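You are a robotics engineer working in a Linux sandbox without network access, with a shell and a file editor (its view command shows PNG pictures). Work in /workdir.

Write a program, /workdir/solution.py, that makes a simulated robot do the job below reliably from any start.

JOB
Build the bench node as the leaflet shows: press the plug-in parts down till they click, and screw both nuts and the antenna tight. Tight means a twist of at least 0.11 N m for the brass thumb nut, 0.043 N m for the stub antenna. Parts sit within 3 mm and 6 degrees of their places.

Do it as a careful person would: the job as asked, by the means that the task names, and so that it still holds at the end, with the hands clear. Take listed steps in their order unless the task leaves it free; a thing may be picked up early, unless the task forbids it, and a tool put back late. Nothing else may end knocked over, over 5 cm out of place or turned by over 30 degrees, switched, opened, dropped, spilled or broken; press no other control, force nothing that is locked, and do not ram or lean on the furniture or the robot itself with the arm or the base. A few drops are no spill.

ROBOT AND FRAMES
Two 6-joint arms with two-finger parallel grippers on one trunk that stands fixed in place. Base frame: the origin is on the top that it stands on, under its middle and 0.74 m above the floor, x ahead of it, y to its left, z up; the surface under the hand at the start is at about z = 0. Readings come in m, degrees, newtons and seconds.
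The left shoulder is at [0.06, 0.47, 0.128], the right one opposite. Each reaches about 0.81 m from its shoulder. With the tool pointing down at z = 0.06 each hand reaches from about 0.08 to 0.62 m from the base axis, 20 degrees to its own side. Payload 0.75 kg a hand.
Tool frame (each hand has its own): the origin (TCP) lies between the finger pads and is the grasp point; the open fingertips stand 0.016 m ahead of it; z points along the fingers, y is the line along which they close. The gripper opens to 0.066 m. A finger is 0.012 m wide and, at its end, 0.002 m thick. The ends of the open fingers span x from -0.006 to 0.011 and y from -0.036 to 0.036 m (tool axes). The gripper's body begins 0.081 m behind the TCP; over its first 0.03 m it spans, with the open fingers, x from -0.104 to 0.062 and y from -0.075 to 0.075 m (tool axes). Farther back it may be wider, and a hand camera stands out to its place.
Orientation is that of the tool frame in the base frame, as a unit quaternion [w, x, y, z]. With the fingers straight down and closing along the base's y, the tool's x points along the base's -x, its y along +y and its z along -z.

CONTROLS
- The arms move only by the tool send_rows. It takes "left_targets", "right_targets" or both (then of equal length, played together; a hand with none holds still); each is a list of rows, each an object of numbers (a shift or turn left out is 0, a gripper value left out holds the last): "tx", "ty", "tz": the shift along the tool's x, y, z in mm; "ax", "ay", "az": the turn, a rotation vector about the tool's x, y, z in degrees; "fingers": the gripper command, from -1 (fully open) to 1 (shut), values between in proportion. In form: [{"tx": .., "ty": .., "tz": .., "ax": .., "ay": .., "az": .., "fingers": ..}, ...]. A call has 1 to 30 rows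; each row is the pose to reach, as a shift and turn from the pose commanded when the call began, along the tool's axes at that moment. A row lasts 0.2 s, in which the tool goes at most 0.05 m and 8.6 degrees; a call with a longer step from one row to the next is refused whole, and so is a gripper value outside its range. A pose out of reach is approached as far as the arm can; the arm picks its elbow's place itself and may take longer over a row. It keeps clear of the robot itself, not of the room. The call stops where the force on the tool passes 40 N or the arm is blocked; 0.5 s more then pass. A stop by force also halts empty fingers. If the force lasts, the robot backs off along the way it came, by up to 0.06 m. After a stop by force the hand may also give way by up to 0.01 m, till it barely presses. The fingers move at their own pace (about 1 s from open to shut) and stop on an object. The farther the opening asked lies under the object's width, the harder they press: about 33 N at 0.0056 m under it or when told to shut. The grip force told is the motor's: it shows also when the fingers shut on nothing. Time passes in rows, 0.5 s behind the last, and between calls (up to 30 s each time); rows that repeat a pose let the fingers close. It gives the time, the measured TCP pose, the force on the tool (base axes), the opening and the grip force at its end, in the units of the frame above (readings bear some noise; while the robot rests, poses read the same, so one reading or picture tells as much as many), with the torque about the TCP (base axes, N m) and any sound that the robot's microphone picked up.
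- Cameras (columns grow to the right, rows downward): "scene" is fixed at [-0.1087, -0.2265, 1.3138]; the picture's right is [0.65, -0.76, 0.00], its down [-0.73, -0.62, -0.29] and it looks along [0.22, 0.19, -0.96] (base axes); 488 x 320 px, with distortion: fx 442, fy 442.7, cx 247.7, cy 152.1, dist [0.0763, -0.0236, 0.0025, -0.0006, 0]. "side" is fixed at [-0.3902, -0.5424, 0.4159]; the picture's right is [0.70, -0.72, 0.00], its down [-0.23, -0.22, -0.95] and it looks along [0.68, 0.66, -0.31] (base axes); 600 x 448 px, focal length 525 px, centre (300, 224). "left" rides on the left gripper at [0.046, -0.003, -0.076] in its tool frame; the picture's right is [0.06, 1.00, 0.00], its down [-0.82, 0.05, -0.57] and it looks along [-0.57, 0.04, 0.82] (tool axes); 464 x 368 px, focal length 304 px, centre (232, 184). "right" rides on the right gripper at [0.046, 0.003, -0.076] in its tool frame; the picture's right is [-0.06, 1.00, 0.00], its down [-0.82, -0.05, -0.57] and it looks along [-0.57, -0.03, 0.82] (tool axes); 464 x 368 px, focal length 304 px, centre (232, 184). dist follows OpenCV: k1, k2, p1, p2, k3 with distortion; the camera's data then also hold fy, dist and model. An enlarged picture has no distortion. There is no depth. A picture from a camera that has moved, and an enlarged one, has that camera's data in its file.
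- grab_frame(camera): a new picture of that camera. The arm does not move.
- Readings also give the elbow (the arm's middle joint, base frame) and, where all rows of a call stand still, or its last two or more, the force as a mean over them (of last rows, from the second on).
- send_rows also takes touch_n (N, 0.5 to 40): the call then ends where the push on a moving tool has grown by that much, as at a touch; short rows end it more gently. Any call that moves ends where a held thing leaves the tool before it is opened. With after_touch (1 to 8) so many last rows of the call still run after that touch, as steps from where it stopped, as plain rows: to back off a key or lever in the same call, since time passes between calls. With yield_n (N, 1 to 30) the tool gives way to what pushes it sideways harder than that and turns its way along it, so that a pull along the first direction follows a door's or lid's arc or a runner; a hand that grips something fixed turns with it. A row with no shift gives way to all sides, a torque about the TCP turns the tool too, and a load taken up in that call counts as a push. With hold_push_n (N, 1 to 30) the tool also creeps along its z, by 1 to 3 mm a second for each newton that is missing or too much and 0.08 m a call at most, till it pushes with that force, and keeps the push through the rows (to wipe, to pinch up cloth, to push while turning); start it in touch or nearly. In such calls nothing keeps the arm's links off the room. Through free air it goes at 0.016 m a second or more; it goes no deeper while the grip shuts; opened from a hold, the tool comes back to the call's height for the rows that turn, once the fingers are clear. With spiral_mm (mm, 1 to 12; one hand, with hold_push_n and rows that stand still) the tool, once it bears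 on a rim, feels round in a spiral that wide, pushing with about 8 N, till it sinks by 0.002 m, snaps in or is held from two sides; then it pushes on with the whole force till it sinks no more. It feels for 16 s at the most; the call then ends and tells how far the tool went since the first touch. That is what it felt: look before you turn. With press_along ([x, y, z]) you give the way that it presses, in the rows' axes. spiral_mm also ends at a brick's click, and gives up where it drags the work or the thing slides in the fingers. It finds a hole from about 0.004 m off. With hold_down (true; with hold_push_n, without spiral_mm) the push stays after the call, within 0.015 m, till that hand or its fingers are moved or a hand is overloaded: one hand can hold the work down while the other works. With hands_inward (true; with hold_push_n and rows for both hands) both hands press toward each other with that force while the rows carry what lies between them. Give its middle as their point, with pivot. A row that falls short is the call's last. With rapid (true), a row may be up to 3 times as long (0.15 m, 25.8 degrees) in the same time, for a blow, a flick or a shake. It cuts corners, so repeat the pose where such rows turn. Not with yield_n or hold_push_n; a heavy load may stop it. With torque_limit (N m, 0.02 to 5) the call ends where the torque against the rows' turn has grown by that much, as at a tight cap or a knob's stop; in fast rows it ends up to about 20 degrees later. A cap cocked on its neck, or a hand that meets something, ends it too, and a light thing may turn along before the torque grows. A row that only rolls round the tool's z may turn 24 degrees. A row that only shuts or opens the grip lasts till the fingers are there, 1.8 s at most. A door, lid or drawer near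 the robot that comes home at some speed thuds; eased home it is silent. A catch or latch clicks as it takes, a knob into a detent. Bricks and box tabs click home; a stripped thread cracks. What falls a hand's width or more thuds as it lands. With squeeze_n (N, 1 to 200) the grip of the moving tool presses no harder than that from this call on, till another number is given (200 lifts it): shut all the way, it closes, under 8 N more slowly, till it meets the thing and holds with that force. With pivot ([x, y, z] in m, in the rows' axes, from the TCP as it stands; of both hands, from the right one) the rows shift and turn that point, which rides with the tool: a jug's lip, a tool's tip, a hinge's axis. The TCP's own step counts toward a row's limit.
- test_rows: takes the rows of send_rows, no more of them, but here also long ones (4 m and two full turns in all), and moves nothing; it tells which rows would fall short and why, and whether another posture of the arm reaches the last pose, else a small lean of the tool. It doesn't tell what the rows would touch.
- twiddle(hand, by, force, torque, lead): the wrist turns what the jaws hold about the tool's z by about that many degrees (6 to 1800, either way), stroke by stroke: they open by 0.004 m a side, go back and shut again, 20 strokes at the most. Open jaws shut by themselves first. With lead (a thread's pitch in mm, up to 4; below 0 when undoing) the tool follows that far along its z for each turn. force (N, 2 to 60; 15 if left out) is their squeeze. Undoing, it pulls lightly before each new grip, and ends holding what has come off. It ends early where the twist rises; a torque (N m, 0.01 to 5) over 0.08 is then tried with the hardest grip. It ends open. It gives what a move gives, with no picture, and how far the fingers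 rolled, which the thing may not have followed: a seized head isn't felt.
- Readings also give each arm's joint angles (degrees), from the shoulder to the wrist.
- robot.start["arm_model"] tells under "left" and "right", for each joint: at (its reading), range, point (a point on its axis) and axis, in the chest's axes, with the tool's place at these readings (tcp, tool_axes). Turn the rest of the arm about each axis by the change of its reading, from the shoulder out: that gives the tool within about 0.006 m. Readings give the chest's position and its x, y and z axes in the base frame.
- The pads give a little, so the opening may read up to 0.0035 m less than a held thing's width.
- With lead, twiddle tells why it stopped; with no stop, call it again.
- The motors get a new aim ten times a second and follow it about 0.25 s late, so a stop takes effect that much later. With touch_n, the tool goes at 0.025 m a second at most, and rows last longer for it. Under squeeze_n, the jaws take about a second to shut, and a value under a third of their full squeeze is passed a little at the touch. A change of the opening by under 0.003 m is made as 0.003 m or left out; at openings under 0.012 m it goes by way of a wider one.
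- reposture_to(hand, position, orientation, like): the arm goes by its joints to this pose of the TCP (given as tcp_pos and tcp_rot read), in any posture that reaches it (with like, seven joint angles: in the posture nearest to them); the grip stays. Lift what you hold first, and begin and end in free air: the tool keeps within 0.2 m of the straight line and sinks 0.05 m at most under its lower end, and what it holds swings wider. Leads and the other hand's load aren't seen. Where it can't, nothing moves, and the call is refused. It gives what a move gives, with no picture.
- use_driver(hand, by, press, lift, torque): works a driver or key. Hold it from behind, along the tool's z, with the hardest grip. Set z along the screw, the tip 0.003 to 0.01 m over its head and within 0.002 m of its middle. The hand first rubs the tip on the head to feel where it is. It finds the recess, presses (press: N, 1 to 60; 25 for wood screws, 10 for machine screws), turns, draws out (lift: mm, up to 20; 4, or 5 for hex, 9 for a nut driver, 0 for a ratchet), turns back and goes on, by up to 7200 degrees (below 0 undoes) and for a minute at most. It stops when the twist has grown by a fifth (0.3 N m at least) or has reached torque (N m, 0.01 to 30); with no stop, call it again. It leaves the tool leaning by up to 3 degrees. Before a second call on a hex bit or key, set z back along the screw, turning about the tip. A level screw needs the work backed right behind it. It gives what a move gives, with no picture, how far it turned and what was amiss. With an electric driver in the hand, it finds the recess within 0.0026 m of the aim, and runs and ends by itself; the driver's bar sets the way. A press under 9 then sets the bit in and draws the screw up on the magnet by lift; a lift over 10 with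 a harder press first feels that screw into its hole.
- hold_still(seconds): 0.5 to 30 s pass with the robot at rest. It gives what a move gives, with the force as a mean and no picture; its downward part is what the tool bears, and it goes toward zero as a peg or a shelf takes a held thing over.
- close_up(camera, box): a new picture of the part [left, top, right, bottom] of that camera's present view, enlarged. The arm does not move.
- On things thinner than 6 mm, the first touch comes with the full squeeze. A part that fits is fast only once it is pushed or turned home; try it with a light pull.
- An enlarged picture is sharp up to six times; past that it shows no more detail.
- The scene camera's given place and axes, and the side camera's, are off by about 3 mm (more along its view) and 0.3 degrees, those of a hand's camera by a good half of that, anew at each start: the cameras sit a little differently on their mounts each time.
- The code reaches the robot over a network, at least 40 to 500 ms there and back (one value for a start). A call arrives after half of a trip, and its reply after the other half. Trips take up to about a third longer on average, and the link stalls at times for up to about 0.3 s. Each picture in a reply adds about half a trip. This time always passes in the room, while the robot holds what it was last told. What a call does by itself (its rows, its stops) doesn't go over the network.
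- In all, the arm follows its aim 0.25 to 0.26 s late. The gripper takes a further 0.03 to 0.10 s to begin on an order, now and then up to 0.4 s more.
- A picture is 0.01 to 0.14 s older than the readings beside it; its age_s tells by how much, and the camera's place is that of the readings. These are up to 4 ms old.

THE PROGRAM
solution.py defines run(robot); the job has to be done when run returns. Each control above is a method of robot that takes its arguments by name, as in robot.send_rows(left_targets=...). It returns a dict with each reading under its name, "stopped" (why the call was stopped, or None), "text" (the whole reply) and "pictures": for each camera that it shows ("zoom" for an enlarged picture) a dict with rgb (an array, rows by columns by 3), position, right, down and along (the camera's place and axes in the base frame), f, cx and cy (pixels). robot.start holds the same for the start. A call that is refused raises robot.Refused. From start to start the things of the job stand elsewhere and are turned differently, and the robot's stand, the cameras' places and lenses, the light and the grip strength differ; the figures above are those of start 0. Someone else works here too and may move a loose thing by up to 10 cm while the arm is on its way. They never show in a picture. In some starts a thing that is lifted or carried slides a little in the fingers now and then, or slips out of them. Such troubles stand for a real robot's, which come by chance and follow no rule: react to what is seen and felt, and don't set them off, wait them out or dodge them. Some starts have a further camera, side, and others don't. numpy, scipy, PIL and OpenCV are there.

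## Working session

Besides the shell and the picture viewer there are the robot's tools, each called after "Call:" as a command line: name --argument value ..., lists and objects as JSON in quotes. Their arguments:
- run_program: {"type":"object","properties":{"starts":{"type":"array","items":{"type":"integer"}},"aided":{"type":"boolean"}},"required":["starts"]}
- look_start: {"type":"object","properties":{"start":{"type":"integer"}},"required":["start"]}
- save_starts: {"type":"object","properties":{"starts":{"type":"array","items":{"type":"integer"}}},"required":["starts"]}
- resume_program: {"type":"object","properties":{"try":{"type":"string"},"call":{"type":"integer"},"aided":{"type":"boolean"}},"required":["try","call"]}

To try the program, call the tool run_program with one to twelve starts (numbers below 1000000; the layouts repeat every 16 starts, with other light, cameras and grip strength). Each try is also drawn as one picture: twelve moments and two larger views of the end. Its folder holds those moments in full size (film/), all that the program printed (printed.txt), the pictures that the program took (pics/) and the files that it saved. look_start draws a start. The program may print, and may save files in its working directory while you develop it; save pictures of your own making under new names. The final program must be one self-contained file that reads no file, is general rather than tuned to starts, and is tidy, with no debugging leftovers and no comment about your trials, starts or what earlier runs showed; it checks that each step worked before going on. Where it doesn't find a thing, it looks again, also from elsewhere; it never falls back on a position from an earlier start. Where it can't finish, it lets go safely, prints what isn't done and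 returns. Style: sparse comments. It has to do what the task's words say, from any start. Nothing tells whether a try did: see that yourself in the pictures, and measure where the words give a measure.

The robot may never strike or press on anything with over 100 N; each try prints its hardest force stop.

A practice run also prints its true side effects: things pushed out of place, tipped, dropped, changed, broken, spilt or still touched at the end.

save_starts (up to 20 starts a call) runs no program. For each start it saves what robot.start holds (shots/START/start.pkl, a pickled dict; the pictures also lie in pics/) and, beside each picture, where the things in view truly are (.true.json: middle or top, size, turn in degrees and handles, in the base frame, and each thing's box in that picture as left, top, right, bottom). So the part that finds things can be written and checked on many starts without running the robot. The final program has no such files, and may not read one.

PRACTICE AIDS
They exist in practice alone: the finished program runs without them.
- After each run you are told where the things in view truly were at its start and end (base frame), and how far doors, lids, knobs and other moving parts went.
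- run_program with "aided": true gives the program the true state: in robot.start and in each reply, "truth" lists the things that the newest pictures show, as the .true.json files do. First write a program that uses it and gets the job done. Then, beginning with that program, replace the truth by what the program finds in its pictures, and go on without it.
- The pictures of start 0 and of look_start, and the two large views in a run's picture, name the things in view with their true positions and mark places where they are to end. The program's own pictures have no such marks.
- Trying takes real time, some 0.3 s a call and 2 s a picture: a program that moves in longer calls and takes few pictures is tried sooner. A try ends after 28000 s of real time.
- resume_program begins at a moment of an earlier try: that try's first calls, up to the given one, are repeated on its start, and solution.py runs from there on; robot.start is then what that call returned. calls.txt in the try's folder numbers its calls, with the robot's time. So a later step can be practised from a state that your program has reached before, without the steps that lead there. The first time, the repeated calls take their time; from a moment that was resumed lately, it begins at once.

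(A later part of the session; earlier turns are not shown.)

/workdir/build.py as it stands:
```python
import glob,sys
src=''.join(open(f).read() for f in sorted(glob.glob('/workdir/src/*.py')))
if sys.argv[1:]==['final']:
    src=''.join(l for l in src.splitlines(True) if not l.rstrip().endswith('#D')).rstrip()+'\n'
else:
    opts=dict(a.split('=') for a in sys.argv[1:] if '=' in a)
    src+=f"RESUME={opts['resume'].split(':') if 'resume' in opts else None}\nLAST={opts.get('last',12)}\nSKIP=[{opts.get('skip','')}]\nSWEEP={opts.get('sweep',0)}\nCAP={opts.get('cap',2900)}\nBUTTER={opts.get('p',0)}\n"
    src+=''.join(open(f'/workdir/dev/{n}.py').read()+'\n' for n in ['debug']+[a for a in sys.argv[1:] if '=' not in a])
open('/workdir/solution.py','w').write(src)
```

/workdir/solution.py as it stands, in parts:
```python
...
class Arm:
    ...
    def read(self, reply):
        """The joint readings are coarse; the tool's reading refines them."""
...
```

Call:
run_program --starts '[79,3,6]'

```text
start 79: the program ran to its end; ended at 43 s after 16 calls; force stops 0; side effects: none; picture: runs/037_start79/film.png
truly, at the start (base frame, m): node chassis middle [0.151, -0.099, 0.021], turned 176.0 degrees; computer board middle [0.246, 0.098, 0.031], turned -75.0 degrees; controller board middle [0.361, 0.206, 0.008], turned 54.0 degrees; nylon spacer middle [0.353, -0.072, 0.01], turned -124.0 degrees; nylon spacer middle [0.252, -0.097, 0.01], turned -17.0 degrees; chip cooler middle [0.233, 0.26, 0.008], turned -17.0 degrees; brass thumb nut middle [0.213, -0.205, 0.008], turned -104.0 degrees; brass thumb nut middle [0.412, -0.038, 0.008], turned -122.0 degrees; four-pole plug middle [0.267, -0.4, 0.006], turned 0.0 degrees; three-pole plug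 middle [0.269, -0.189, 0.006], turned 30.0 degrees; radio module middle [0.439, -0.175, 0.01], turned 173.0 degrees; clip-in fan middle [0.167, -0.279, 0.01], turned -165.0 degrees; stub antenna middle [0.34, -0.285, 0.033], turned 96.0 degrees; board rest middle [0.335, 0.08, 0.011], turned -90.0 degrees; board rest middle [0.245, 0.103, 0.011], turned -75.0 degrees; peg block middle [0.332, -0.207, 0.008], turned -84.0 degrees
truly, at the end (base frame, m): node chassis middle [0.151, -0.099, 0.021], turned 176.0 degrees; computer board middle [0.246, 0.098, 0.031], turned -75.0 degrees; controller board middle [0.361, 0.206, 0.008], turned 54.0 degrees; nylon spacer middle [0.353, -0.072, 0.01], turned -124.0 degrees; nylon spacer middle [0.252, -0.097, 0.01], turned -17.0 degrees; chip cooler middle [0.233, 0.26, 0.008], turned -17.0 degrees; brass thumb nut middle [0.213, -0.205, 0.008], turned -104.0 degrees; brass thumb nut middle [0.412, -0.038, 0.008], turned -122.0 degrees; four-pole plug middle [0.267, -0.4, 0.006], turned 0.0 degrees; three-pole plug middle [0.269, -0.189, 0.006], turned 30.0 degrees; radio module middle [0.439, -0.175, 0.01], turned 173.0 degrees; clip-in fan middle [0.167, -0.279, 0.01], turned -165.0 degrees; stub antenna middle [0.34, -0.285, 0.033], turned 96.0 degrees; knurled nut middle [0.235, 0.444, 0.019], turned 90.0 degrees; knurled nut middle [0.235, 0.396, 0.019], turned 90.0 degrees; grey fuse carrier middle [0.275, 0.52, 0.013], turned -84.0 degrees

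start 3: the program ran to its end; ended at 40 s after 16 calls; force stops 0; side effects: none; picture: runs/037_start3/film.png
truly, at the start (base frame, m): node chassis middle [0.162, -0.159, 0.021], turned -84.0 degrees; computer board middle [0.262, 0.055, 0.031], turned -88.0 degrees; controller board middle [0.131, 0.005, 0.008], turned 126.0 degrees; nylon spacer middle [0.194, 0.187, 0.01], turned 146.0 degrees; nylon spacer middle [0.43, -0.248, 0.01], turned -127.0 degrees; chip cooler middle [0.414, 0.085, 0.008], turned -106.0 degrees; brass thumb nut middle [0.4, -0.059, 0.008], turned 155.0 degrees; brass thumb nut middle [0.265, -0.041, 0.008], turned 83.0 degrees; four-pole plug middle [0.402, 0.019, 0.006], turned 79.0 degrees; three-pole plug middle [0.31, -0.325, 0.006], turned 62.0 degrees; radio module middle [0.123, -0.311, 0.01], turned -108.0 degrees; clip-in fan middle [0.45, -0.091, 0.01], turned -8.0 degrees; stub antenna middle [0.348, -0.211, 0.033], turned 87.0 degrees; board rest middle [0.262, 0.061, 0.011], turned -88.0 degrees; board rest middle [0.335, 0.08, 0.011], turned -90.0 degrees; peg block middle [0.351, -0.133, 0.008], turned -93.0 degrees
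truly, at the end (base frame, m): node chassis middle [0.162, -0.159, 0.021], turned -84.0 degrees; computer board middle [0.262, 0.055, 0.031], turned -88.0 degrees; controller board middle [0.131, 0.005, 0.008], turned 126.0 degrees; nylon spacer middle [0.194, 0.187, 0.01], turned 146.0 degrees; nylon spacer middle [0.43, -0.248, 0.01], turned -127.0 degrees; chip cooler middle [0.414, 0.085, 0.008], turned -106.0 degrees; brass thumb nut middle [0.4, -0.059, 0.008], turned 155.0 degrees; brass thumb nut middle [0.265, -0.041, 0.008], turned 83.0 degrees; four-pole plug middle [0.402, 0.019, 0.006], turned 79.0 degrees; three-pole plug middle [0.31, -0.325, 0.006], turned 62.0 degrees; radio module middle [0.123, -0.311, 0.01], turned -108.0 degrees; clip-in fan middle [0.45, -0.091, 0.01], turned -8.0 degrees; stub antenna middle [0.348, -0.211, 0.033], turned 87.0 degrees; knurled nut middle [0.235, 0.444, 0.019], turned 90.0 degrees; knurled nut middle [0.235, 0.396, 0.019], turned 90.0 degrees; locking bar middle [0.315, 0.38, 0.006], turned -90.0 degrees

start 6: the program ran to its end; ended at 43 s after 16 calls; force stops 0; side effects: none; picture: runs/037_start6/film.png
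truly, at the start (base frame, m): node chassis middle [0.212, -0.133, 0.021], turned 166.0 degrees; computer board middle [0.234, 0.035, 0.031], turned -110.0 degrees; controller board middle [0.412, 0.086, 0.008], turned -105.0 degrees; nylon spacer middle [0.403, -0.058, 0.01], turned -76.0 degrees; nylon spacer middle [0.336, 0.128, 0.01], turned -73.0 degrees; chip cooler middle [0.471, -0.096, 0.008], turned 102.0 degrees; brass thumb nut middle [0.18, -0.254, 0.008], turned -148.0 degrees; brass thumb nut middle [0.102, -0.039, 0.008], turned -7.0 degrees; four-pole plug middle [0.367, -0.417, 0.006], turned 6.0 degrees; three-pole plug middle [0.403, -0.094, 0.006], turned -9.0 degrees; radio module middle [0.376, -0.335, 0.01], turned -172.0 degrees; clip-in fan middle [0.116, -0.309, 0.01], turned 110.0 degrees; stub antenna middle [0.336, -0.236, 0.033], turned 93.0 degrees; board rest middle [0.335, 0.03, 0.011], turned -90.0 degrees; board rest middle [0.236, 0.04, 0.011], turned -110.0 degrees; peg block middle [0.332, -0.158, 0.008], turned -87.0 degrees
truly, at the end (base frame, m): node chassis middle [0.212, -0.133, 0.021], turned 166.0 degrees; computer board middle [0.234, 0.035, 0.031], turned -110.0 degrees; controller board middle [0.412, 0.086, 0.008], turned -105.0 degrees; nylon spacer middle [0.403, -0.058, 0.01], turned -76.0 degrees; nylon spacer middle [0.336, 0.128, 0.01], turned -73.0 degrees; chip cooler middle [0.471, -0.096, 0.008], turned 102.0 degrees; brass thumb nut middle [0.18, -0.254, 0.008], turned -148.0 degrees; brass thumb nut middle [0.102, -0.039, 0.008], turned -7.0 degrees; four-pole plug middle [0.367, -0.417, 0.006], turned 6.0 degrees; three-pole plug middle [0.403, -0.094, 0.006], turned -9.0 degrees; radio module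 middle [0.376, -0.335, 0.01], turned -172.0 degrees; clip-in fan middle [0.116, -0.309, 0.01], turned 110.0 degrees; stub antenna middle [0.336, -0.236, 0.033], turned 93.0 degrees; board rest middle [0.236, 0.04, 0.011], turned -110.0 degrees; grey fuse carrier middle [0.275, 0.47, 0.013], turned -84.0 degrees; purple fuse carrier middle [0.331, 0.47, 0.013], turned -99.0 degrees
```

Call:
resume_program --try "034_start79" --call 2

```text
start 79: the program ran to its end; ended at 9 s after 0 calls; force stops 0; side effects: none; picture: runs/038_start79/film.png
truly, at the start (base frame, m): node chassis middle [0.151, -0.099, 0.021], turned 176.0 degrees; computer board middle [0.246, 0.098, 0.031], turned -75.0 degrees; controller board middle [0.361, 0.206, 0.008], turned 54.0 degrees; nylon spacer middle [0.353, -0.072, 0.01], turned -124.0 degrees; nylon spacer middle [0.252, -0.097, 0.01], turned -17.0 degrees; chip cooler middle [0.233, 0.26, 0.008], turned -17.0 degrees; brass thumb nut middle [0.213, -0.205, 0.008], turned -104.0 degrees; brass thumb nut middle [0.412, -0.038, 0.008], turned -122.0 degrees; four-pole plug middle [0.267, -0.4, 0.006], turned 0.0 degrees; three-pole plug middle [0.269, -0.189, 0.006], turned 30.0 degrees; radio module middle [0.439, -0.175, 0.01], turned 173.0 degrees; clip-in fan middle [0.167, -0.279, 0.01], turned -165.0 degrees; stub antenna middle [0.34, -0.285, 0.033], turned 96.0 degrees; board rest middle [0.335, 0.08, 0.011], turned -90.0 degrees; board rest middle [0.245, 0.103, 0.011], turned -75.0 degrees; peg block middle [0.332, -0.207, 0.008], turned -84.0 degrees
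truly, at the end (base frame, m): node chassis middle [0.151, -0.099, 0.021], turned 176.0 degrees; computer board middle [0.246, 0.098, 0.031], turned -75.0 degrees; controller board middle [0.361, 0.206, 0.008], turned 54.0 degrees; nylon spacer middle [0.353, -0.072, 0.01], turned -124.0 degrees; nylon spacer middle [0.252, -0.097, 0.01], turned -17.0 degrees; chip cooler middle [0.233, 0.26, 0.008], turned -17.0 degrees; brass thumb nut middle [0.213, -0.205, 0.008], turned -104.0 degrees; brass thumb nut middle [0.412, -0.038, 0.008], turned -122.0 degrees; four-pole plug middle [0.267, -0.4, 0.006], turned 0.0 degrees; three-pole plug middle [0.269, -0.189, 0.006], turned 30.0 degrees; radio module middle [0.439, -0.175, 0.01], turned 173.0 degrees; clip-in fan middle [0.167, -0.279, 0.01], turned -165.0 degrees; stub antenna middle [0.34, -0.285, 0.033], turned 96.0 degrees; scrap tray middle [0.271, -0.515, 0.014], turned -90.0 degrees; long thumb nut middle [0.191, -0.656, 0.057], turned -90.0 degrees; fail bin middle [0.625, 0.24, 0.05], turned -89.0 degrees
```

```bash
cd /workdir && for r in 037_start79 037_start3 037_start6 038_start79; do echo == $r; head -14 runs/$r/log.txt | cut -c1-260; head -3 runs/$r/calls.txt; head -3 runs/$r/trace.txt | cut -c1-230; done
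```

```text
== 037_start79
[5 15s c6] sweep left 141.40 342.87
[9 15s c8] #1 spot computer board sup 0.74 len 1118
[12 28s c8] eye right 0.94 [ 0.51  0.65 -2.96] [-0.14  0.06  0.  ]
[13 28s c8] #2 cal computer board sup 0.75 len 1141
[13 28s c8]    misfits [0.] [np.float64(0.3), np.float64(0.0)]
[15 35s c9] #3 cal computer board sup 0.74 len 1045
[15 35s c9]    misfits [2.02 1.4 ] [np.float64(1.1), np.float64(0.0)]
[16 42s c9] GAVE UP time
1 2.8 s send_rows
2 4.8 s reposture_to
3 8.9 s send_rows
1 r q [  7. -22. 117.  -0.  85. -13.] d [ -0.19 -11.24  30.05   0.01 -19.12 -20.07] way [-1 -1  1  0 -1 -1] err [-0.14 -0.5  -0.37 -0.02  0.1  -0.11] mm [ 0.71 -0.59  4.02] st [ 0.    0.16  0.07  0.    0.02 -0.    0.99  0.96  1.06
3 l q [ -7. -22. 117.   0.  85.  13.] d [ 57.45 -49.09  58.54   0.08 -13.13  77.4 ] way [ 1 -1  1  1 -1  1] err [-0.27  0.3  -0.24  0.09  0.32 -0.37] mm [ 0.06 -0.83  0.01] st [-0.   -0.1  -0.04 -0.   -0.02  0.01  1.    1.01  0.99
4 r q [  7. -22. 118.   0.  84. -13.] d [ 0.14  0.5   0.37  0.02 -0.1   0.11] way [ 1  1  1  0 -1  1] err [-0.03 -0.15  0.08  0.08 -0.22 -0.01] mm [0.29 0.19 0.23] st [ 0.    0.2   0.09  0.    0.04 -0.    1.03  1.02  1.08  1.    0
== 037_start3
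[5 15s c6] sweep left 141.56 342.87
[9 15s c8] #1 spot computer board sup 0.75 len 1081
[12 27s c8] eye right 0.97 [ 1.91 -1.3   1.13] [-0.15 -0.13 -0.  ]
[13 27s c9] #2 cal computer board sup 0.69 len 1053
[13 27s c9]    misfits [0.] [np.float64(0.0), np.float64(0.0)]
[15 33s c9] #3 cal computer board sup 0.71 len 1129
[15 33s c9]    misfits [1.67 0.81] [np.float64(1.5), np.float64(0.0)]
[16 40s c9] GAVE UP time
1 2.7 s send_rows
2 4.5 s reposture_to
3 8.4 s send_rows
1 r q [  7. -23. 117.   0.  84. -13.] d [-21.56 -13.91  23.87   0.1  -10.58 -41.39] way [-1 -1  1  1 -1 -1] err [-0.12 -0.69 -0.18  0.38 -0.11 -0.22] mm [0.3  0.92 3.82] st [-0.    0.24  0.12 -0.07  0.03  0.    1.01  0.94  1.07  0
3 l q [ -7. -22. 117.   0.  85.  13.] d [ 57.3  -48.53  57.53   0.08 -12.92  77.25] way [ 1 -1  1  1 -1  1] err [-0.07  0.21 -0.32  0.21  0.33 -0.07] mm [0.42 0.42 0.81] st [-0.   -0.05 -0.03 -0.05 -0.02  0.    1.    1.01  0.99  0
4 r q [  7. -22. 117.  -0.  84. -13.] d [ 0.12  0.69  0.18 -0.38  0.11  0.22] way [ 1  1  1 -1  1  1] err [ 0.08  0.02 -0.02 -0.11 -0.09  0.07] mm [ 0.45 -0.    0.04] st [-0.    0.24  0.12 -0.05  0.04  0.    0.9   0.94  1.07  0.88
== 037_start6
[5 14s c6] sweep right 143.67 342.87
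[9 14s c11] #1 spot computer board sup 0.68 len 1178
[11 22s c11] eye right 0.96 [-0.43 -1.13  1.07] [-0.03  0.02 -0.27]
[12 22s c12] #2 cal computer board sup 0.72 len 1229
[12 22s c12]    misfits [0.] [np.float64(0.1), np.float64(0.0)]
[14 29s c12] #3 cal computer board sup 0.73 len 1102
[14 29s c12]    misfits [0.53 4.28] [np.float64(0.6), np.float64(0.0)]
[16 43s c12] GAVE UP time
1 2.0 s send_rows
2 3.8 s reposture_to
3 7.7 s send_rows
1 r q [  7. -22. 117.   0.  85. -13.] d [ -1.6  -10.44  16.45   0.11  -6.39 -21.48] way [-1 -1  1  1 -1 -1] err [ 0.05 -0.37 -0.56  0.11  0.07  0.19] mm [1.54 0.85 4.44] st [ 0.    0.17  0.08 -0.02  0.02 -0.    0.99  0.95  1.09  0
3 l q [ -8. -22. 117.   0.  85.  12.] d [ 57.38 -48.83  58.32   0.18 -12.72  77.17] way [ 1 -1  1  1 -1  1] err [-0.39  0.19 -0.15  0.26  0.11 -0.69] mm [ 0.33 -0.75 -0.01] st [-0.01 -0.08 -0.   -0.05  0.02  0.02  0.98  1.01  1.  
4 l q [ -7. -22. 117.  -0.  85.  13.] d [ 0.39 -0.19  0.15 -0.26 -0.11  0.69] way [ 1 -1  1 -1 -1  1] err [ 0.21 -0.09  0.06 -0.01  0.03  0.52] mm [-0.35  0.9   0.06] st [-0.   -0.08 -0.03 -0.06 -0.    0.    1.    1.01  0.99  0.98
== 038_start79
[0 9s c6] CRASH Traceback (most recent call last):
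  File "solution.py", line 2313, in run
    job=Job(Proxy(robot)); first=0
  File "solution.py", line 1575, in __init__
    self.arms = [Arm(robot, "right"), Arm(robot, "left")]
                 ~~~^^^^^^^^^^^^^^^^
  File "solution.py", line 930, in __init__
    self.camera = robot.start["pictures"][side]
                  ~~~~~~~~~~~~~~~~~~~~~~~^^^^^^
KeyError: 'right'

1 2.8 s send_rows
2 9.0 s send_rows
```

```bash
cd /workdir && python3 build.py final && python3 -c "import ast;ast.parse(open('solution.py').read())" && diff old/solution_034.py solution.py; cp solution.py old/solution_039.py
```

```text
925c925
<         self.owed = np.zeros(6)
---
>         self.owed, self.senses = np.zeros(6), np.where(JOINT_AXES[:, 1], 1, -SIDE[side])
937c937
<         q = np.delete(reply[self.side + "_joint angles"], 2) * np.where(JOINT_AXES[:, 1], 1, -SIDE[self.side])
---
>         q = np.delete(reply[self.side + "_joint angles"], 2) * self.senses
985a986,996
>     def flex(self):
>         """Bend an elbow that is about straight by the joints, since rows could bend it the wrong way."""
>         if self.q[2] < 20:
>             T = chain(self.side, self.q)[0]
>             T = shift(*unit((shoulder(self.side) - T[:3, 3]) * (1, 1, 0)) * 60) @ T
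>             like = np.insert(solve_joints(self.side, T) * self.senses, 2, 0)
>             self.read(self.robot.reposture_to(hand=self.side, position=(T[:3, 3] / 1000).tolist(), like=like.tolist(),
>                                               orientation=np.roll(Rotation.from_matrix(T[:3, :3]).as_quat(), 1).tolist()))
>             self.sent = T
>             self.friction.doubt(4, 0.5)
> 
1598a1610
>         arm.flex()
1605a1618
>         arm.flex()
1852c1865
<     def regrip(self, height):
---
>     def regrip(self, height, higher=0.0):
1858c1871
<         point = apply(self.seat, thing.kind.grips[0].point + Z * max(height - 2.5, -1))
---
>         point = apply(self.seat, thing.kind.grips[0].point + Z * (max(height - 2.5, -1) + higher))
1873c1886
<         arm, step, snug = self.arm, self.step, False
---
>         arm, step, snug, higher = self.arm, self.step, False, 0.0
1882,1883c1895,1896
<             # Fingers that slid far down may be rubbing on the board.
<             if snug and resisted and height > -2:
---
>             # Fingers that slid far down may be rubbing on the board; they grip higher the next time.
>             if snug and resisted and height + higher > -2:
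1892,1893c1905,1906
<             snug = resisted
<             self.regrip(max(height, 0))
---
>             snug, higher = resisted, min(higher + 1.5 * (snug and resisted), 3)
>             self.regrip(max(height, 0), higher)
1984c1997
<         self.check(arm, thing, 2)
---
>         self.confirm(thing, self.check(arm, thing, 2))
```

Call:
run_program --starts '[84,85,86,87,88,89,90,91,92,93,94,95]'

```text
start 84: the program ran to its end; ended at 1770 s after 851 calls; force stops 0; side effects: none; picture: runs/039_start84/film.png
truly, at the start (base frame, m): node chassis middle [0.222, -0.076, 0.021], turned -179.0 degrees; computer board middle [0.239, 0.109, 0.031], turned -109.0 degrees; controller board middle [0.438, 0.095, 0.008], turned 115.0 degrees; nylon spacer middle [0.191, -0.228, 0.01], turned -79.0 degrees; nylon spacer middle [0.261, -0.339, 0.01], turned 33.0 degrees; chip cooler middle [0.456, -0.005, 0.008], turned -7.0 degrees; brass thumb nut middle [0.392, -0.211, 0.008], turned -33.0 degrees; brass thumb nut middle [0.236, -0.239, 0.008], turned -118.0 degrees; four-pole plug middle [0.078, 0.019, 0.006], turned -64.0 degrees; three-pole plug middle [0.096, -0.057, 0.006], turned 90.0 degrees; radio module middle [0.236, -0.196, 0.01], turned 19.0 degrees; clip-in fan middle [0.07, -0.195, 0.01], turned 45.0 degrees; stub antenna middle [0.327, -0.2, 0.033], turned 88.0 degrees; purple fuse carrier middle [0.33, 0.52, 0.013], turned -99.0 degrees; grey fuse carrier middle [0.275, 0.52, 0.013], turned -84.0 degrees; locking bar middle [0.315, 0.38, 0.006], turned -90.0 degrees
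truly, at the end (base frame, m): node chassis middle [0.22, -0.083, 0.021], turned 178.0 degrees; computer board middle [0.219, -0.084, 0.022], turned 178.0 degrees; controller board middle [0.22, -0.083, 0.032], turned 178.0 degrees; nylon spacer middle [0.207, -0.061, 0.025], turned -100.0 degrees; nylon spacer middle [0.265, -0.063, 0.025], turned 1.0 degrees; chip cooler middle [0.236, -0.083, 0.024], turned -3.0 degrees; brass thumb nut middle [0.208, -0.061, 0.044], turned 73.0 degrees; brass thumb nut middle [0.266, -0.063, 0.044], turned 108.0 degrees; four-pole plug middle [0.175, -0.095, 0.047], turned 178.0 degrees; three-pole plug middle [0.176, -0.067, 0.047], turned 178.0 degrees; radio module middle [0.2, -0.096, 0.046], turned 178.0 degrees; clip-in fan middle [0.234, -0.089, 0.046], turned 178.0 degrees; stub antenna middle [0.264, -0.105, 0.066], turned 127.0 degrees; knurled nut middle [0.235, 0.444, 0.019], turned 90.0 degrees; knurled nut middle [0.235, 0.396, 0.019], turned 90.0 degrees; grey fuse carrier middle [0.275, 0.52, 0.013], turned -84.0 degrees
the fingers can't get level with the cooler
The bench node is built.

start 85: the program ran to its end; ended at 1932 s after 905 calls; force stops 0; side effects: none; picture: runs/039_start85/film.png
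truly, at the start (base frame, m): node chassis middle [0.221, -0.033, 0.021], turned -95.0 degrees; computer board middle [0.246, 0.118, 0.031], turned -92.0 degrees; controller board middle [0.395, 0.267, 0.008], turned -143.0 degrees; nylon spacer middle [0.17, -0.284, 0.01], turned -69.0 degrees; nylon spacer middle [0.155, -0.186, 0.01], turned 134.0 degrees; chip cooler middle [0.285, 0.307, 0.008], turned -8.0 degrees; brass thumb nut middle [0.24, -0.216, 0.008], turned 167.0 degrees; brass thumb nut middle [0.364, -0.212, 0.008], turned -118.0 degrees; four-pole plug middle [0.103, -0.062, 0.006], turned -56.0 degrees; three-pole plug middle [0.415, -0.003, 0.006], turned -157.0 degrees; radio module middle [0.121, -0.149, 0.01], turned 87.0 degrees; clip-in fan middle [0.105, 0.022, 0.01], turned -176.0 degrees; stub antenna middle [0.354, -0.151, 0.033], turned 98.0 degrees; peg block middle [0.344, -0.074, 0.008], turned -82.0 degrees; board rest middle [0.246, 0.124, 0.011], turned -92.0 degrees; board rest middle [0.335, 0.13, 0.011], turned -90.0 degrees
truly, at the end (base frame, m): node chassis middle [0.218, -0.037, 0.021], turned -98.0 degrees; computer board middle [0.218, -0.037, 0.022], turned -98.0 degrees; controller board middle [0.218, -0.037, 0.032], turned -98.0 degrees; nylon spacer middle [0.203, 0.011, 0.025], turned -120.0 degrees; nylon spacer middle [0.195, -0.047, 0.025], turned 117.0 degrees; chip cooler middle [0.218, -0.02, 0.024], turned 82.0 degrees; brass thumb nut middle [0.203, 0.011, 0.044], turned 26.0 degrees; brass thumb nut middle [0.195, -0.047, 0.044], turned 41.0 degrees; four-pole plug middle [0.224, -0.082, 0.047], turned -98.0 degrees; three-pole plug middle [0.197, -0.078, 0.047], turned -99.0 degrees; radio module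 middle [0.228, -0.057, 0.046], turned -98.0 degrees; clip-in fan middle [0.225, -0.022, 0.046], turned -98.0 degrees; stub antenna middle [0.244, 0.005, 0.066], turned 127.0 degrees; knurled nut middle [0.235, 0.446, 0.019], turned 90.0 degrees; scrap tray middle [0.271, -0.465, 0.014], turned -90.0 degrees; knurled nut middle [0.235, 0.494, 0.019], turned 90.0 degrees
the spacer is not where it was
The bench node is built.

start 86: the program ran to its end; ended at 1886 s after 907 calls; force stops 0; side effects: none; picture: runs/039_start86/film.png
truly, at the start (base frame, m): node chassis middle [0.212, -0.133, 0.021], turned 166.0 degrees; computer board middle [0.234, 0.035, 0.031], turned -110.0 degrees; controller board middle [0.412, 0.086, 0.008], turned -105.0 degrees; nylon spacer middle [0.403, -0.058, 0.01], turned -76.0 degrees; nylon spacer middle [0.336, 0.128, 0.01], turned -73.0 degrees; chip cooler middle [0.471, -0.096, 0.008], turned 102.0 degrees; brass thumb nut middle [0.18, -0.254, 0.008], turned -148.0 degrees; brass thumb nut middle [0.102, -0.039, 0.008], turned -7.0 degrees; four-pole plug middle [0.367, -0.417, 0.006], turned 6.0 degrees; three-pole plug middle [0.403, -0.094, 0.006], turned -9.0 degrees; radio module middle [0.376, -0.335, 0.01], turned -172.0 degrees; clip-in fan middle [0.116, -0.309, 0.01], turned 110.0 degrees; stub antenna middle [0.336, -0.236, 0.033], turned 93.0 degrees; purple fuse carrier middle [0.331, 0.47, 0.013], turned -99.0 degrees; grey fuse carrier middle [0.275, 0.47, 0.013], turned -84.0 degrees; knurled nut middle [0.235, 0.394, 0.019], turned 90.0 degrees
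truly, at the end (base frame, m): node chassis middle [0.21, -0.15, 0.021], turned 155.0 degrees; computer board middle [0.21, -0.15, 0.022], turned 156.0 degrees; controller board middle [0.21, -0.149, 0.032], turned 155.0 degrees; nylon spacer middle [0.207, -0.124, 0.025], turned -131.0 degrees; nylon spacer middle [0.26, -0.149, 0.025], turned -2.0 degrees; chip cooler middle [0.226, -0.155, 0.024], turned -24.0 degrees; brass thumb nut middle [0.26, -0.149, 0.044], turned 34.0 degrees; brass thumb nut middle [0.207, -0.124, 0.044], turned -81.0 degrees; four-pole plug middle [0.165, -0.143, 0.047], turned 156.0 degrees; three-pole plug middle [0.177, -0.117, 0.047], turned 156.0 degrees; radio module middle [0.188, -0.153, 0.046], turned 155.0 degrees; clip-in fan middle [0.222, -0.16, 0.046], turned 156.0 degrees; stub antenna middle [0.243, -0.186, 0.066], turned -39.0 degrees; grey fuse carrier middle [0.275, 0.47, 0.013], turned -84.0 degrees; purple fuse carrier middle [0.331, 0.47, 0.013], turned -99.0 degrees; knurled nut middle [0.235, 0.394, 0.019], turned 90.0 degrees
the nut is not where it was
the four-pole plug sits badly in the fingers
The bench node is built.

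start 87: the program ran to its end; ended at 2143 s after 966 calls; force stops 0; side effects: none; picture: runs/039_start87/film.png
truly, at the start (base frame, m): node chassis middle [0.183, -0.119, 0.021], turned -163.0 degrees; computer board middle [0.246, 0.049, 0.031], turned -85.0 degrees; controller board middle [0.364, 0.061, 0.016], turned 19.0 degrees; nylon spacer middle [0.286, -0.153, 0.01], turned -168.0 degrees; nylon spacer middle [0.41, -0.032, 0.01], turned 80.0 degrees; chip cooler middle [0.293, 0.18, 0.008], turned 103.0 degrees; brass thumb nut middle [0.428, 0.174, 0.008], turned 96.0 degrees; brass thumb nut middle [0.259, -0.23, 0.008], turned 121.0 degrees; four-pole plug middle [0.17, 0.089, 0.006], turned -10.0 degrees; three-pole plug middle [0.067, -0.189, 0.006], turned 93.0 degrees; radio module middle [0.159, -0.02, 0.01], turned 19.0 degrees; clip-in fan middle [0.342, -0.317, 0.01], turned 172.0 degrees; stub antenna middle [0.355, -0.196, 0.033], turned 89.0 degrees; board rest middle [0.337, 0.082, 0.011], turned -114.0 degrees; board rest middle [0.246, 0.054, 0.011], turned -85.0 degrees; peg block middle [0.356, -0.118, 0.008], turned -91.0 degrees
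truly, at the end (base frame, m): node chassis middle [0.208, -0.132, 0.021], turned -118.0 degrees; computer board middle [0.208, -0.133, 0.022], turned -118.0 degrees; controller board middle [0.207, -0.133, 0.032], turned -118.0 degrees; nylon spacer middle [0.209, -0.082, 0.025], turned -48.0 degrees; nylon spacer middle [0.182, -0.134, 0.025], turned -119.0 degrees; chip cooler middle [0.213, -0.117, 0.024], turned 62.0 degrees; brass thumb nut middle [0.182, -0.133, 0.044], turned 129.0 degrees; brass thumb nut middle [0.209, -0.082, 0.044], turned 127.0 degrees; four-pole plug middle [0.198, -0.177, 0.048], turned -118.0 degrees; three-pole plug middle [0.173, -0.164, 0.047], turned -118.0 degrees; radio module middle [0.21, -0.155, 0.046], turned -118.0 degrees; clip-in fan middle [0.219, -0.122, 0.046], turned -119.0 degrees; stub antenna middle [0.246, -0.102, 0.066], turned 45.0 degrees; locking bar middle [0.315, 0.38, 0.006], turned -90.0 degrees; scrap tray middle [0.27, -0.515, 0.014], turned -90.0 degrees; long thumb nut middle [0.191, -0.656, 0.057], turned -90.0 degrees
the three-pole plug is not where it was
the three-pole plug can't be put down there
The bench node is built.

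start 88: the program ran to its end; ended at 1645 s after 820 calls; force stops 0; side effects: none; picture: runs/039_start88/film.png
truly, at the start (base frame, m): node chassis middle [0.232, -0.089, 0.021], turned -94.0 degrees; computer board middle [0.251, 0.094, 0.031], turned -85.0 degrees; controller board middle [0.358, 0.206, 0.008], turned -161.0 degrees; nylon spacer middle [0.158, -0.187, 0.01], turned 175.0 degrees; nylon spacer middle [0.245, 0.01, 0.01], turned 45.0 degrees; chip cooler middle [0.081, 0.027, 0.008], turned 176.0 degrees; brass thumb nut middle [0.459, 0.02, 0.008], turned -10.0 degrees; brass thumb nut middle [0.345, -0.266, 0.008], turned -155.0 degrees; four-pole plug middle [0.146, -0.111, 0.006], turned 61.0 degrees; three-pole plug middle [0.063, -0.107, 0.006], turned -170.0 degrees; radio module middle [0.145, -0.064, 0.01], turned -44.0 degrees; clip-in fan middle [0.15, -0.272, 0.01], turned 139.0 degrees; stub antenna middle [0.338, -0.205, 0.033], turned 98.0 degrees; board rest middle [0.335, 0.08, 0.011], turned -90.0 degrees; board rest middle [0.251, 0.099, 0.011], turned -85.0 degrees; peg block middle [0.327, -0.128, 0.008], turned -82.0 degrees
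truly, at the end (base frame, m): node chassis middle [0.227, -0.102, 0.021], turned -94.0 degrees; computer board middle [0.227, -0.102, 0.022], turned -94.0 degrees; controller board middle [0.227, -0.102, 0.032], turned -94.0 degrees; nylon spacer middle [0.209, -0.055, 0.025], turned -90.0 degrees; nylon spacer middle [0.204, -0.113, 0.025], turned 10.0 degrees; chip cooler middle [0.226, -0.086, 0.024], turned 86.0 degrees; brass thumb nut middle [0.208, -0.056, 0.044], turned -128.0 degrees; brass thumb nut middle [0.204, -0.113, 0.044], turned -110.0 degrees; four-pole plug middle [0.236, -0.146, 0.047], turned -94.0 degrees; three-pole plug middle [0.208, -0.144, 0.047], turned -94.0 degrees; radio module middle [0.238, -0.122, 0.046], turned -94.0 degrees; clip-in fan middle [0.233, -0.087, 0.046], turned -94.0 degrees; stub antenna middle [0.25, -0.058, 0.066], turned -25.0 degrees; knurled nut middle [0.235, 0.444, 0.019], turned 90.0 degrees; knurled nut middle [0.235, 0.396, 0.019], turned 90.0 degrees; locking bar middle [0.315, 0.38, 0.006], turned -90.0 degrees
the nut is not where it was
The bench node is built.

start 89: the program ran to its end; ended at 1730 s after 856 calls; force stops 0; side effects: none; picture: runs/039_start89/film.png
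truly, at the start (base frame, m): node chassis middle [0.259, -0.049, 0.021], turned -89.0 degrees; computer board middle [0.222, 0.173, 0.031], turned -124.0 degrees; controller board middle [0.435, 0.232, 0.008], turned -77.0 degrees; nylon spacer middle [0.259, -0.202, 0.01], turned -37.0 degrees; nylon spacer middle [0.442, -0.148, 0.01], turned 82.0 degrees; chip cooler middle [0.405, -0.023, 0.008], turned -171.0 degrees; brass thumb nut middle [0.255, 0.074, 0.008], turned 175.0 degrees; brass thumb nut middle [0.167, -0.196, 0.008], turned 116.0 degrees; four-pole plug middle [0.331, -0.21, 0.006], turned 65.0 degrees; three-pole plug middle [0.14, -0.073, 0.006], turned 102.0 degrees; radio module middle [0.181, -0.064, 0.01], turned 26.0 degrees; clip-in fan middle [0.396, -0.258, 0.01], turned 19.0 degrees; stub antenna middle [0.339, -0.15, 0.033], turned 90.0 degrees; board rest middle [0.335, 0.13, 0.011], turned -90.0 degrees; peg block middle [0.34, -0.072, 0.008], turned -90.0 degrees; board rest middle [0.225, 0.178, 0.011], turned -124.0 degrees
truly, at the end (base frame, m): node chassis middle [0.252, -0.042, 0.021], turned -97.0 degrees; computer board middle [0.252, -0.042, 0.022], turned -97.0 degrees; controller board middle [0.252, -0.042, 0.032], turned -96.0 degrees; nylon spacer middle [0.229, -0.052, 0.025], turned 141.0 degrees; nylon spacer middle [0.236, 0.005, 0.025], turned 36.0 degrees; chip cooler middle [0.252, -0.026, 0.024], turned 84.0 degrees; brass thumb nut middle [0.228, -0.053, 0.044], turned 4.0 degrees; brass thumb nut middle [0.235, 0.005, 0.044], turned -38.0 degrees; four-pole plug middle [0.261, -0.087, 0.047], turned -96.0 degrees; three-pole plug middle [0.232, -0.084, 0.047], turned -97.0 degrees; radio module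 middle [0.263, -0.062, 0.046], turned -96.0 degrees; clip-in fan middle [0.259, -0.027, 0.046], turned -96.0 degrees; stub antenna middle [0.277, 0.001, 0.066], turned -93.0 degrees; knurled nut middle [0.235, 0.446, 0.019], turned 90.0 degrees; knurled nut middle [0.235, 0.494, 0.019], turned 90.0 degrees; locking bar middle [0.315, 0.43, 0.006], turned -90.0 degrees
The bench node is built.

start 90: the program ran to its end; ended at 1732 s after 842 calls; force stops 0; side effects: none; picture: runs/039_start90/film.png
truly, at the start (base frame, m): node chassis middle [0.394, -0.319, 0.021], turned 108.0 degrees; computer board middle [0.172, 0.019, 0.031], turned -71.0 degrees; controller board middle [0.452, 0.018, 0.008], turned -99.0 degrees; nylon spacer middle [0.343, -0.09, 0.018], turned -134.0 degrees; nylon spacer middle [0.181, -0.285, 0.01], turned 160.0 degrees; chip cooler middle [0.262, -0.107, 0.008], turned 47.0 degrees; brass thumb nut middle [0.298, 0.232, 0.008], turned 142.0 degrees; brass thumb nut middle [0.206, -0.153, 0.008], turned 85.0 degrees; four-pole plug middle [0.149, -0.076, 0.006], turned 59.0 degrees; three-pole plug middle [0.451, -0.18, 0.006], turned -8.0 degrees; radio module middle [0.281, -0.379, 0.01], turned -50.0 degrees; clip-in fan middle [0.073, -0.298, 0.01], turned 104.0 degrees; stub antenna middle [0.332, -0.177, 0.033], turned 90.0 degrees; board rest middle [0.335, 0.08, 0.011], turned -90.0 degrees; board rest middle [0.17, 0.024, 0.011], turned -71.0 degrees; peg block middle [0.331, -0.099, 0.008], turned -90.0 degrees
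truly, at the end (base frame, m): node chassis middle [0.367, -0.332, 0.021], turned 101.0 degrees; computer board middle [0.366, -0.332, 0.022], turned 101.0 degrees; controller board middle [0.366, -0.332, 0.032], turned 101.0 degrees; nylon spacer middle [0.397, -0.371, 0.025], turned 168.0 degrees; nylon spacer middle [0.386, -0.314, 0.025], turned -88.0 degrees; chip cooler middle [0.371, -0.347, 0.024], turned -79.0 degrees; brass thumb nut middle [0.386, -0.315, 0.044], turned 131.0 degrees; brass thumb nut middle [0.397, -0.372, 0.044], turned -118.0 degrees; four-pole plug middle [0.345, -0.291, 0.047], turned 101.0 degrees; three-pole plug middle [0.372, -0.286, 0.047], turned 101.0 degrees; radio module middle [0.35, -0.315, 0.046], turned 101.0 degrees; clip-in fan middle [0.364, -0.347, 0.046], turned 101.0 degrees; stub antenna middle [0.355, -0.38, 0.066], turned 30.0 degrees; knurled nut middle [0.235, 0.444, 0.019], turned 90.0 degrees; knurled nut middle [0.235, 0.396, 0.019], turned 90.0 degrees; grey fuse carrier middle [0.275, 0.52, 0.013], turned -84.0 degrees
The bench node is built.

start 91: the program ran to its end; ended at 9304 s after 4988 calls; force stops 0; side effects: none; picture: runs/039_start91/film.png
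truly, at the start (base frame, m): node chassis middle [0.077, -0.2, 0.021], turned -100.0 degrees; computer board middle [0.25, -0.06, 0.031], turned -101.0 degrees; controller board middle [0.462, -0.014, 0.008], turned 55.0 degrees; nylon spacer middle [0.053, -0.064, 0.01], turned -177.0 degrees; nylon spacer middle [0.215, -0.223, 0.01], turned 90.0 degrees; chip cooler middle [0.284, -0.163, 0.008], turned 57.0 degrees; brass thumb nut middle [0.276, -0.227, 0.008], turned 45.0 degrees; brass thumb nut middle [0.373, -0.161, 0.009], turned 106.0 degrees; four-pole plug middle [0.246, -0.369, 0.006], turned -97.0 degrees; three-pole plug middle [0.284, -0.299, 0.006], turned -173.0 degrees; radio module middle [0.453, -0.135, 0.01], turned -45.0 degrees; clip-in fan middle [0.445, -0.232, 0.01], turned -147.0 degrees; stub antenna middle [0.357, -0.284, 0.033], turned 97.0 degrees; purple fuse carrier middle [0.33, 0.42, 0.013], turned -99.0 degrees; grey fuse carrier middle [0.275, 0.42, 0.013], turned -84.0 degrees; orange fuse carrier middle [0.22, 0.42, 0.013], turned -87.0 degrees
truly, at the end (base frame, m): node chassis middle [0.243, 0.09, 0.021], turned -165.0 degrees; computer board middle [0.242, 0.09, 0.022], turned -165.0 degrees; controller board middle [0.413, 0.147, 0.014], turned -65.0 degrees; nylon spacer middle [0.28, 0.123, 0.025], turned -27.0 degrees; nylon spacer middle [0.225, 0.108, 0.025], turned -31.0 degrees; chip cooler middle [0.257, 0.096, 0.024], turned 15.0 degrees; brass thumb nut middle [0.276, -0.227, 0.008], turned 45.0 degrees; brass thumb nut middle [0.373, -0.161, 0.009], turned 106.0 degrees; four-pole plug middle [0.246, -0.369, 0.006], turned -97.0 degrees; three-pole plug middle [0.284, -0.299, 0.006], turned -173.0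 degrees; radio module middle [0.453, -0.135, 0.01], turned -45.0 degrees; clip-in fan middle [0.445, -0.232, 0.01], turned -147.0 degrees; stub antenna middle [0.357, -0.284, 0.033], turned 97.0 degrees; grey fuse carrier middle [0.275, 0.42, 0.013], turned -84.0 degrees; purple fuse carrier middle [0.33, 0.42, 0.013], turned -99.0 degrees; orange fuse carrier middle [0.22, 0.42, 0.013], turned -87.0 degrees
stopped in row 11 (left hand): the held thing left the tool; the commanded pose is now the measured one
the controller board is nowhere in sight
the controller board is nowhere in sight
the controller board is nowhere in sight
the controller board is nowhere in sight
the controller board is nowhere in sight
the controller board is nowhere in sight
the controller board is nowhere in sight
the controller board is nowhere in sight
the controller board is nowhere in sight
the controller board is nowhere in sight
the controller board is nowhere in sight
the controller board is nowhere in sight
the controller board is nowhere in sight
the controller board is nowhere in sight
the controller board is nowhere in sight
the controller board is nowhere in sight
the controller board is nowhere in sight
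the controller board is nowhere in sight
the controller board is nowhere in sight
the controller board is nowhere in sight
the controller board is nowhere in sight
the controller board is nowhere in sight
the controller board is nowhere in sight
the controller board is nowhere in sight
the controller board is nowhere in sight
the controller board is nowhere in sight
the controller board is nowhere in sight
the controller board is nowhere in sight
Not fitted: controller board, nut, nut, three-pole plug, four-pole plug, radio, fan, antenna

start 92: the program ran to its end; ended at 1869 s after 916 calls; force stops 0; side effects: none; picture: runs/039_start92/film.png
truly, at the start (base frame, m): node chassis middle [0.111, -0.254, 0.021], turned 0.0 degrees; computer board middle [0.244, -0.219, 0.031], turned -70.0 degrees; controller board middle [0.404, 0.041, 0.008], turned 143.0 degrees; nylon spacer middle [0.036, -0.11, 0.01], turned -48.0 degrees; nylon spacer middle [0.398, -0.365, 0.01], turned -159.0 degrees; chip cooler middle [0.262, -0.121, 0.008], turned 133.0 degrees; brass thumb nut middle [0.406, -0.163, 0.008], turned -82.0 degrees; brass thumb nut middle [0.402, -0.236, 0.008], turned 100.0 degrees; four-pole plug middle [0.295, -0.399, 0.006], turned 26.0 degrees; three-pole plug middle [0.298, -0.03, 0.006], turned 177.0 degrees; radio module middle [0.362, -0.228, 0.01], turned 83.0 degrees; clip-in fan middle [0.211, -0.459, 0.01], turned -174.0 degrees; stub antenna middle [0.349, -0.441, 0.033], turned 91.0 degrees; board rest middle [0.335, -0.12, 0.011], turned -90.0 degrees; locking bar middle [0.315, 0.18, 0.006], turned -90.0 degrees; knurled nut middle [0.235, 0.196, 0.019], turned 90.0 degrees
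truly, at the end (base frame, m): node chassis middle [0.212, 0.061, 0.021], turned -70.0 degrees; computer board middle [0.213, 0.06, 0.022], turned -70.0 degrees; controller board middle [0.212, 0.061, 0.032], turned -70.0 degrees; nylon spacer middle [0.196, 0.041, 0.025], turned 82.0 degrees; chip cooler middle [0.206, 0.075, 0.024], turned -71.0 degrees; brass thumb nut middle [0.176, 0.096, 0.044], turned -135.0 degrees; brass thumb nut middle [0.196, 0.041, 0.044], turned -152.0 degrees; four-pole plug middle [0.239, 0.024, 0.047], turned -70.0 degrees; three-pole plug middle [0.213, 0.014, 0.047], turned -70.0 degrees; radio module middle [0.231, 0.048, 0.046], turned -71.0 degrees; clip-in fan middle [0.212, 0.077, 0.046], turned -70.0 degrees; stub antenna middle [0.216, 0.11, 0.066], turned 146.0 degrees; peg block middle [0.346, -0.363, 0.008], turned -90.0 degrees; grey fuse carrier middle [0.275, 0.32, 0.013], turned -84.0 degrees; purple fuse carrier middle [0.331, 0.32, 0.013], turned -99.0 degrees; orange fuse carrier middle [0.221, 0.32, 0.013], turned -87.0 degrees
The bench node is built.

start 93: the program ran to its end; ended at 2288 s after 1193 calls; force stops 1, the hardest at 40 N; side effects: none; picture: runs/039_start93/film.png
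truly, at the start (base frame, m): node chassis middle [0.124, -0.079, 0.021], turned -176.0 degrees; computer board middle [0.245, 0.092, 0.031], turned -77.0 degrees; controller board middle [0.411, 0.131, 0.008], turned 105.0 degrees; nylon spacer middle [0.065, -0.175, 0.01], turned 16.0 degrees; nylon spacer middle [0.396, -0.151, 0.01], turned -24.0 degrees; chip cooler middle [0.104, 0.088, 0.008], turned -80.0 degrees; brass thumb nut middle [0.371, -0.036, 0.008], turned -24.0 degrees; brass thumb nut middle [0.152, -0.296, 0.008], turned 131.0 degrees; four-pole plug middle [0.206, -0.161, 0.006], turned -59.0 degrees; three-pole plug middle [0.406, -0.252, 0.006], turned -116.0 degrees; radio module middle [0.424, -0.074, 0.01], turned -90.0 degrees; clip-in fan middle [0.126, -0.218, 0.01], turned -91.0 degrees; stub antenna middle [0.284, -0.214, 0.033], turned 88.0 degrees; purple fuse carrier middle [0.331, 0.52, 0.013], turned -99.0 degrees; scrap tray middle [0.27, -0.515, 0.014], turned -90.0 degrees; grey fuse carrier middle [0.275, 0.52, 0.013], turned -84.0 degrees
truly, at the end (base frame, m): node chassis middle [0.351, 0.238, 0.027], turned -19.0 degrees; computer board middle [0.352, 0.238, 0.029], turned -17.0 degrees; controller board middle [0.35, 0.238, 0.044], turned -18.0 degrees; nylon spacer middle [0.356, 0.212, 0.027], turned -74.0 degrees; nylon spacer middle [0.301, 0.235, 0.025], turned 136.0 degrees; chip cooler middle [0.335, 0.24, 0.029], turned 163.0 degrees; brass thumb nut middle [0.355, 0.209, 0.047], turned 149.0 degrees; brass thumb nut middle [0.3, 0.229, 0.046], turned 4.0 degrees; four-pole plug middle [0.394, 0.233, 0.057], turned -19.0 degrees; three-pole plug middle [0.386, 0.208, 0.047], turned -21.0 degrees; radio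 module middle [0.369, 0.239, 0.062], turned -18.0 degrees; clip-in fan middle [0.335, 0.242, 0.058], turned -18.0 degrees; stub antenna middle [0.416, -0.391, 0.006], turned -124.0 degrees; knurled nut middle [0.235, 0.444, 0.019], turned 90.0 degrees; knurled nut middle [0.235, 0.396, 0.019], turned 90.0 degrees; grey fuse carrier middle [0.275, 0.52, 0.013], turned -84.0 degrees
stopped in row 3 (right hand): the force on the tool passed its limit at 40 N (the readings are from after the stop); the commanded pose is now the measured one
the chassis is nowhere in sight
the chassis is not where it was
the chassis is not where it was
the chassis is not where it was
the chassis is not where it was
the chassis is not where it was
the chassis is not where it was
the chassis is not where it was
the chassis is not where it was
the chassis is not where it was
the chassis is not where it was
the chassis is not where it was
the chassis is not where it was
the chassis is not where it was
Not fitted: antenna

start 94: the program ran to its end; ended at 1987 s after 1032 calls; force stops 0; side effects: none; picture: runs/039_start94/film.png
truly, at the start (base frame, m): node chassis middle [0.212, -0.087, 0.021], turned 66.0 degrees; computer board middle [0.127, 0.116, 0.031], turned -91.0 degrees; controller board middle [0.285, 0.245, 0.008], turned -174.0 degrees; nylon spacer middle [0.418, -0.093, 0.01], turned -28.0 degrees; nylon spacer middle [0.205, -0.243, 0.01], turned 60.0 degrees; chip cooler middle [0.173, 0.231, 0.008], turned -21.0 degrees; brass thumb nut middle [0.335, 0.0, 0.009], turned 179.0 degrees; brass thumb nut middle [0.149, -0.255, 0.008], turned 100.0 degrees; four-pole plug middle [0.283, -0.306, 0.006], turned -47.0 degrees; three-pole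 plug middle [0.421, -0.25, 0.006], turned -98.0 degrees; radio module middle [0.118, 0.019, 0.01], turned -124.0 degrees; clip-in fan middle [0.4, -0.172, 0.01], turned -30.0 degrees; stub antenna middle [0.328, -0.186, 0.033], turned 90.0 degrees; board rest middle [0.335, 0.13, 0.011], turned -90.0 degrees; peg block middle [0.328, -0.108, 0.008], turned -90.0 degrees; scrap tray middle [0.271, -0.465, 0.014], turned -90.0 degrees
truly, at the end (base frame, m): node chassis middle [0.215, -0.097, 0.021], turned 56.0 degrees; computer board middle [0.215, -0.097, 0.022], turned 57.0 degrees; controller board middle [0.214, -0.097, 0.032], turned 57.0 degrees; nylon spacer middle [0.24, -0.099, 0.025], turned -56.0 degrees; nylon spacer middle [0.208, -0.147, 0.025], turned 125.0 degrees; chip cooler middle [0.208, -0.111, 0.025], turned -124.0 degrees; brass thumb nut middle [0.24, -0.099, 0.044], turned 87.0 degrees; brass thumb nut middle [0.208, -0.147, 0.044], turned -163.0 degrees; four-pole plug middle [0.228, -0.054, 0.047], turned 56.0 degrees; three-pole plug middle [0.251, -0.069, 0.047], turned 57.0 degrees; radio module middle [0.214, -0.074, 0.046], turned 56.0 degrees; clip-in fan middle [0.202, -0.107, 0.046], turned 56.0 degrees; stub antenna middle [0.173, -0.124, 0.066], turned 84.0 degrees; knurled nut middle [0.235, 0.446, 0.019], turned 90.0 degrees; locking bar middle [0.316, 0.43, 0.006], turned -90.0 degrees; scrap tray middle [0.271, -0.465, 0.014], turned -90.0 degrees
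the cooler found no way into its seat
The bench node is built.

start 95: the program ran to its end; ended at 1759 s after 892 calls; force stops 0; side effects: none; picture: runs/039_start95/film.png
truly, at the start (base frame, m): node chassis middle [0.151, -0.099, 0.021], turned 176.0 degrees; computer board middle [0.246, 0.098, 0.031], turned -75.0 degrees; controller board middle [0.361, 0.206, 0.008], turned 54.0 degrees; nylon spacer middle [0.353, -0.072, 0.01], turned -124.0 degrees; nylon spacer middle [0.252, -0.097, 0.01], turned -17.0 degrees; chip cooler middle [0.233, 0.26, 0.008], turned -17.0 degrees; brass thumb nut middle [0.213, -0.205, 0.008], turned -104.0 degrees; brass thumb nut middle [0.412, -0.038, 0.008], turned -122.0 degrees; four-pole plug middle [0.267, -0.4, 0.006], turned 0.0 degrees; three-pole plug middle [0.269, -0.189, 0.006], turned 30.0 degrees; radio module middle [0.439, -0.175, 0.01], turned 173.0 degrees; clip-in fan middle [0.167, -0.279, 0.01], turned -165.0 degrees; stub antenna middle [0.34, -0.285, 0.033], turned 96.0 degrees; purple fuse carrier middle [0.33, 0.52, 0.013], turned -99.0 degrees; grey fuse carrier middle [0.275, 0.52, 0.013], turned -84.0 degrees; locking bar middle [0.315, 0.38, 0.006], turned -90.0 degrees
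truly, at the end (base frame, m): node chassis middle [0.26, -0.038, 0.021], turned 179.0 degrees; computer board middle [0.259, -0.037, 0.022], turned 179.0 degrees; controller board middle [0.259, -0.037, 0.032], turned 179.0 degrees; nylon spacer middle [0.247, -0.015, 0.025], turned 6.0 degrees; nylon spacer middle [0.305, -0.017, 0.025], turned -46.0 degrees; chip cooler middle [0.276, -0.036, 0.024], turned 179.0 degrees; brass thumb nut middle [0.305, -0.017, 0.044], turned 90.0 degrees; brass thumb nut middle [0.247, -0.015, 0.044], turned 87.0 degrees; four-pole plug middle [0.215, -0.049, 0.047], turned 179.0 degrees; three-pole plug middle [0.215, -0.021, 0.047], turned 178.0 degrees; radio module middle [0.24, -0.049, 0.046], turned 178.0 degrees; clip-in fan middle [0.274, -0.042, 0.046], turned 179.0 degrees; stub antenna middle [0.304, -0.058, 0.066], turned 156.0 degrees; knurled nut middle [0.235, 0.444, 0.019], turned 90.0 degrees; knurled nut middle [0.235, 0.396, 0.019], turned 90.0 degrees; purple fuse carrier middle [0.33, 0.52, 0.013], turned -99.0 degrees
The bench node is built.
```

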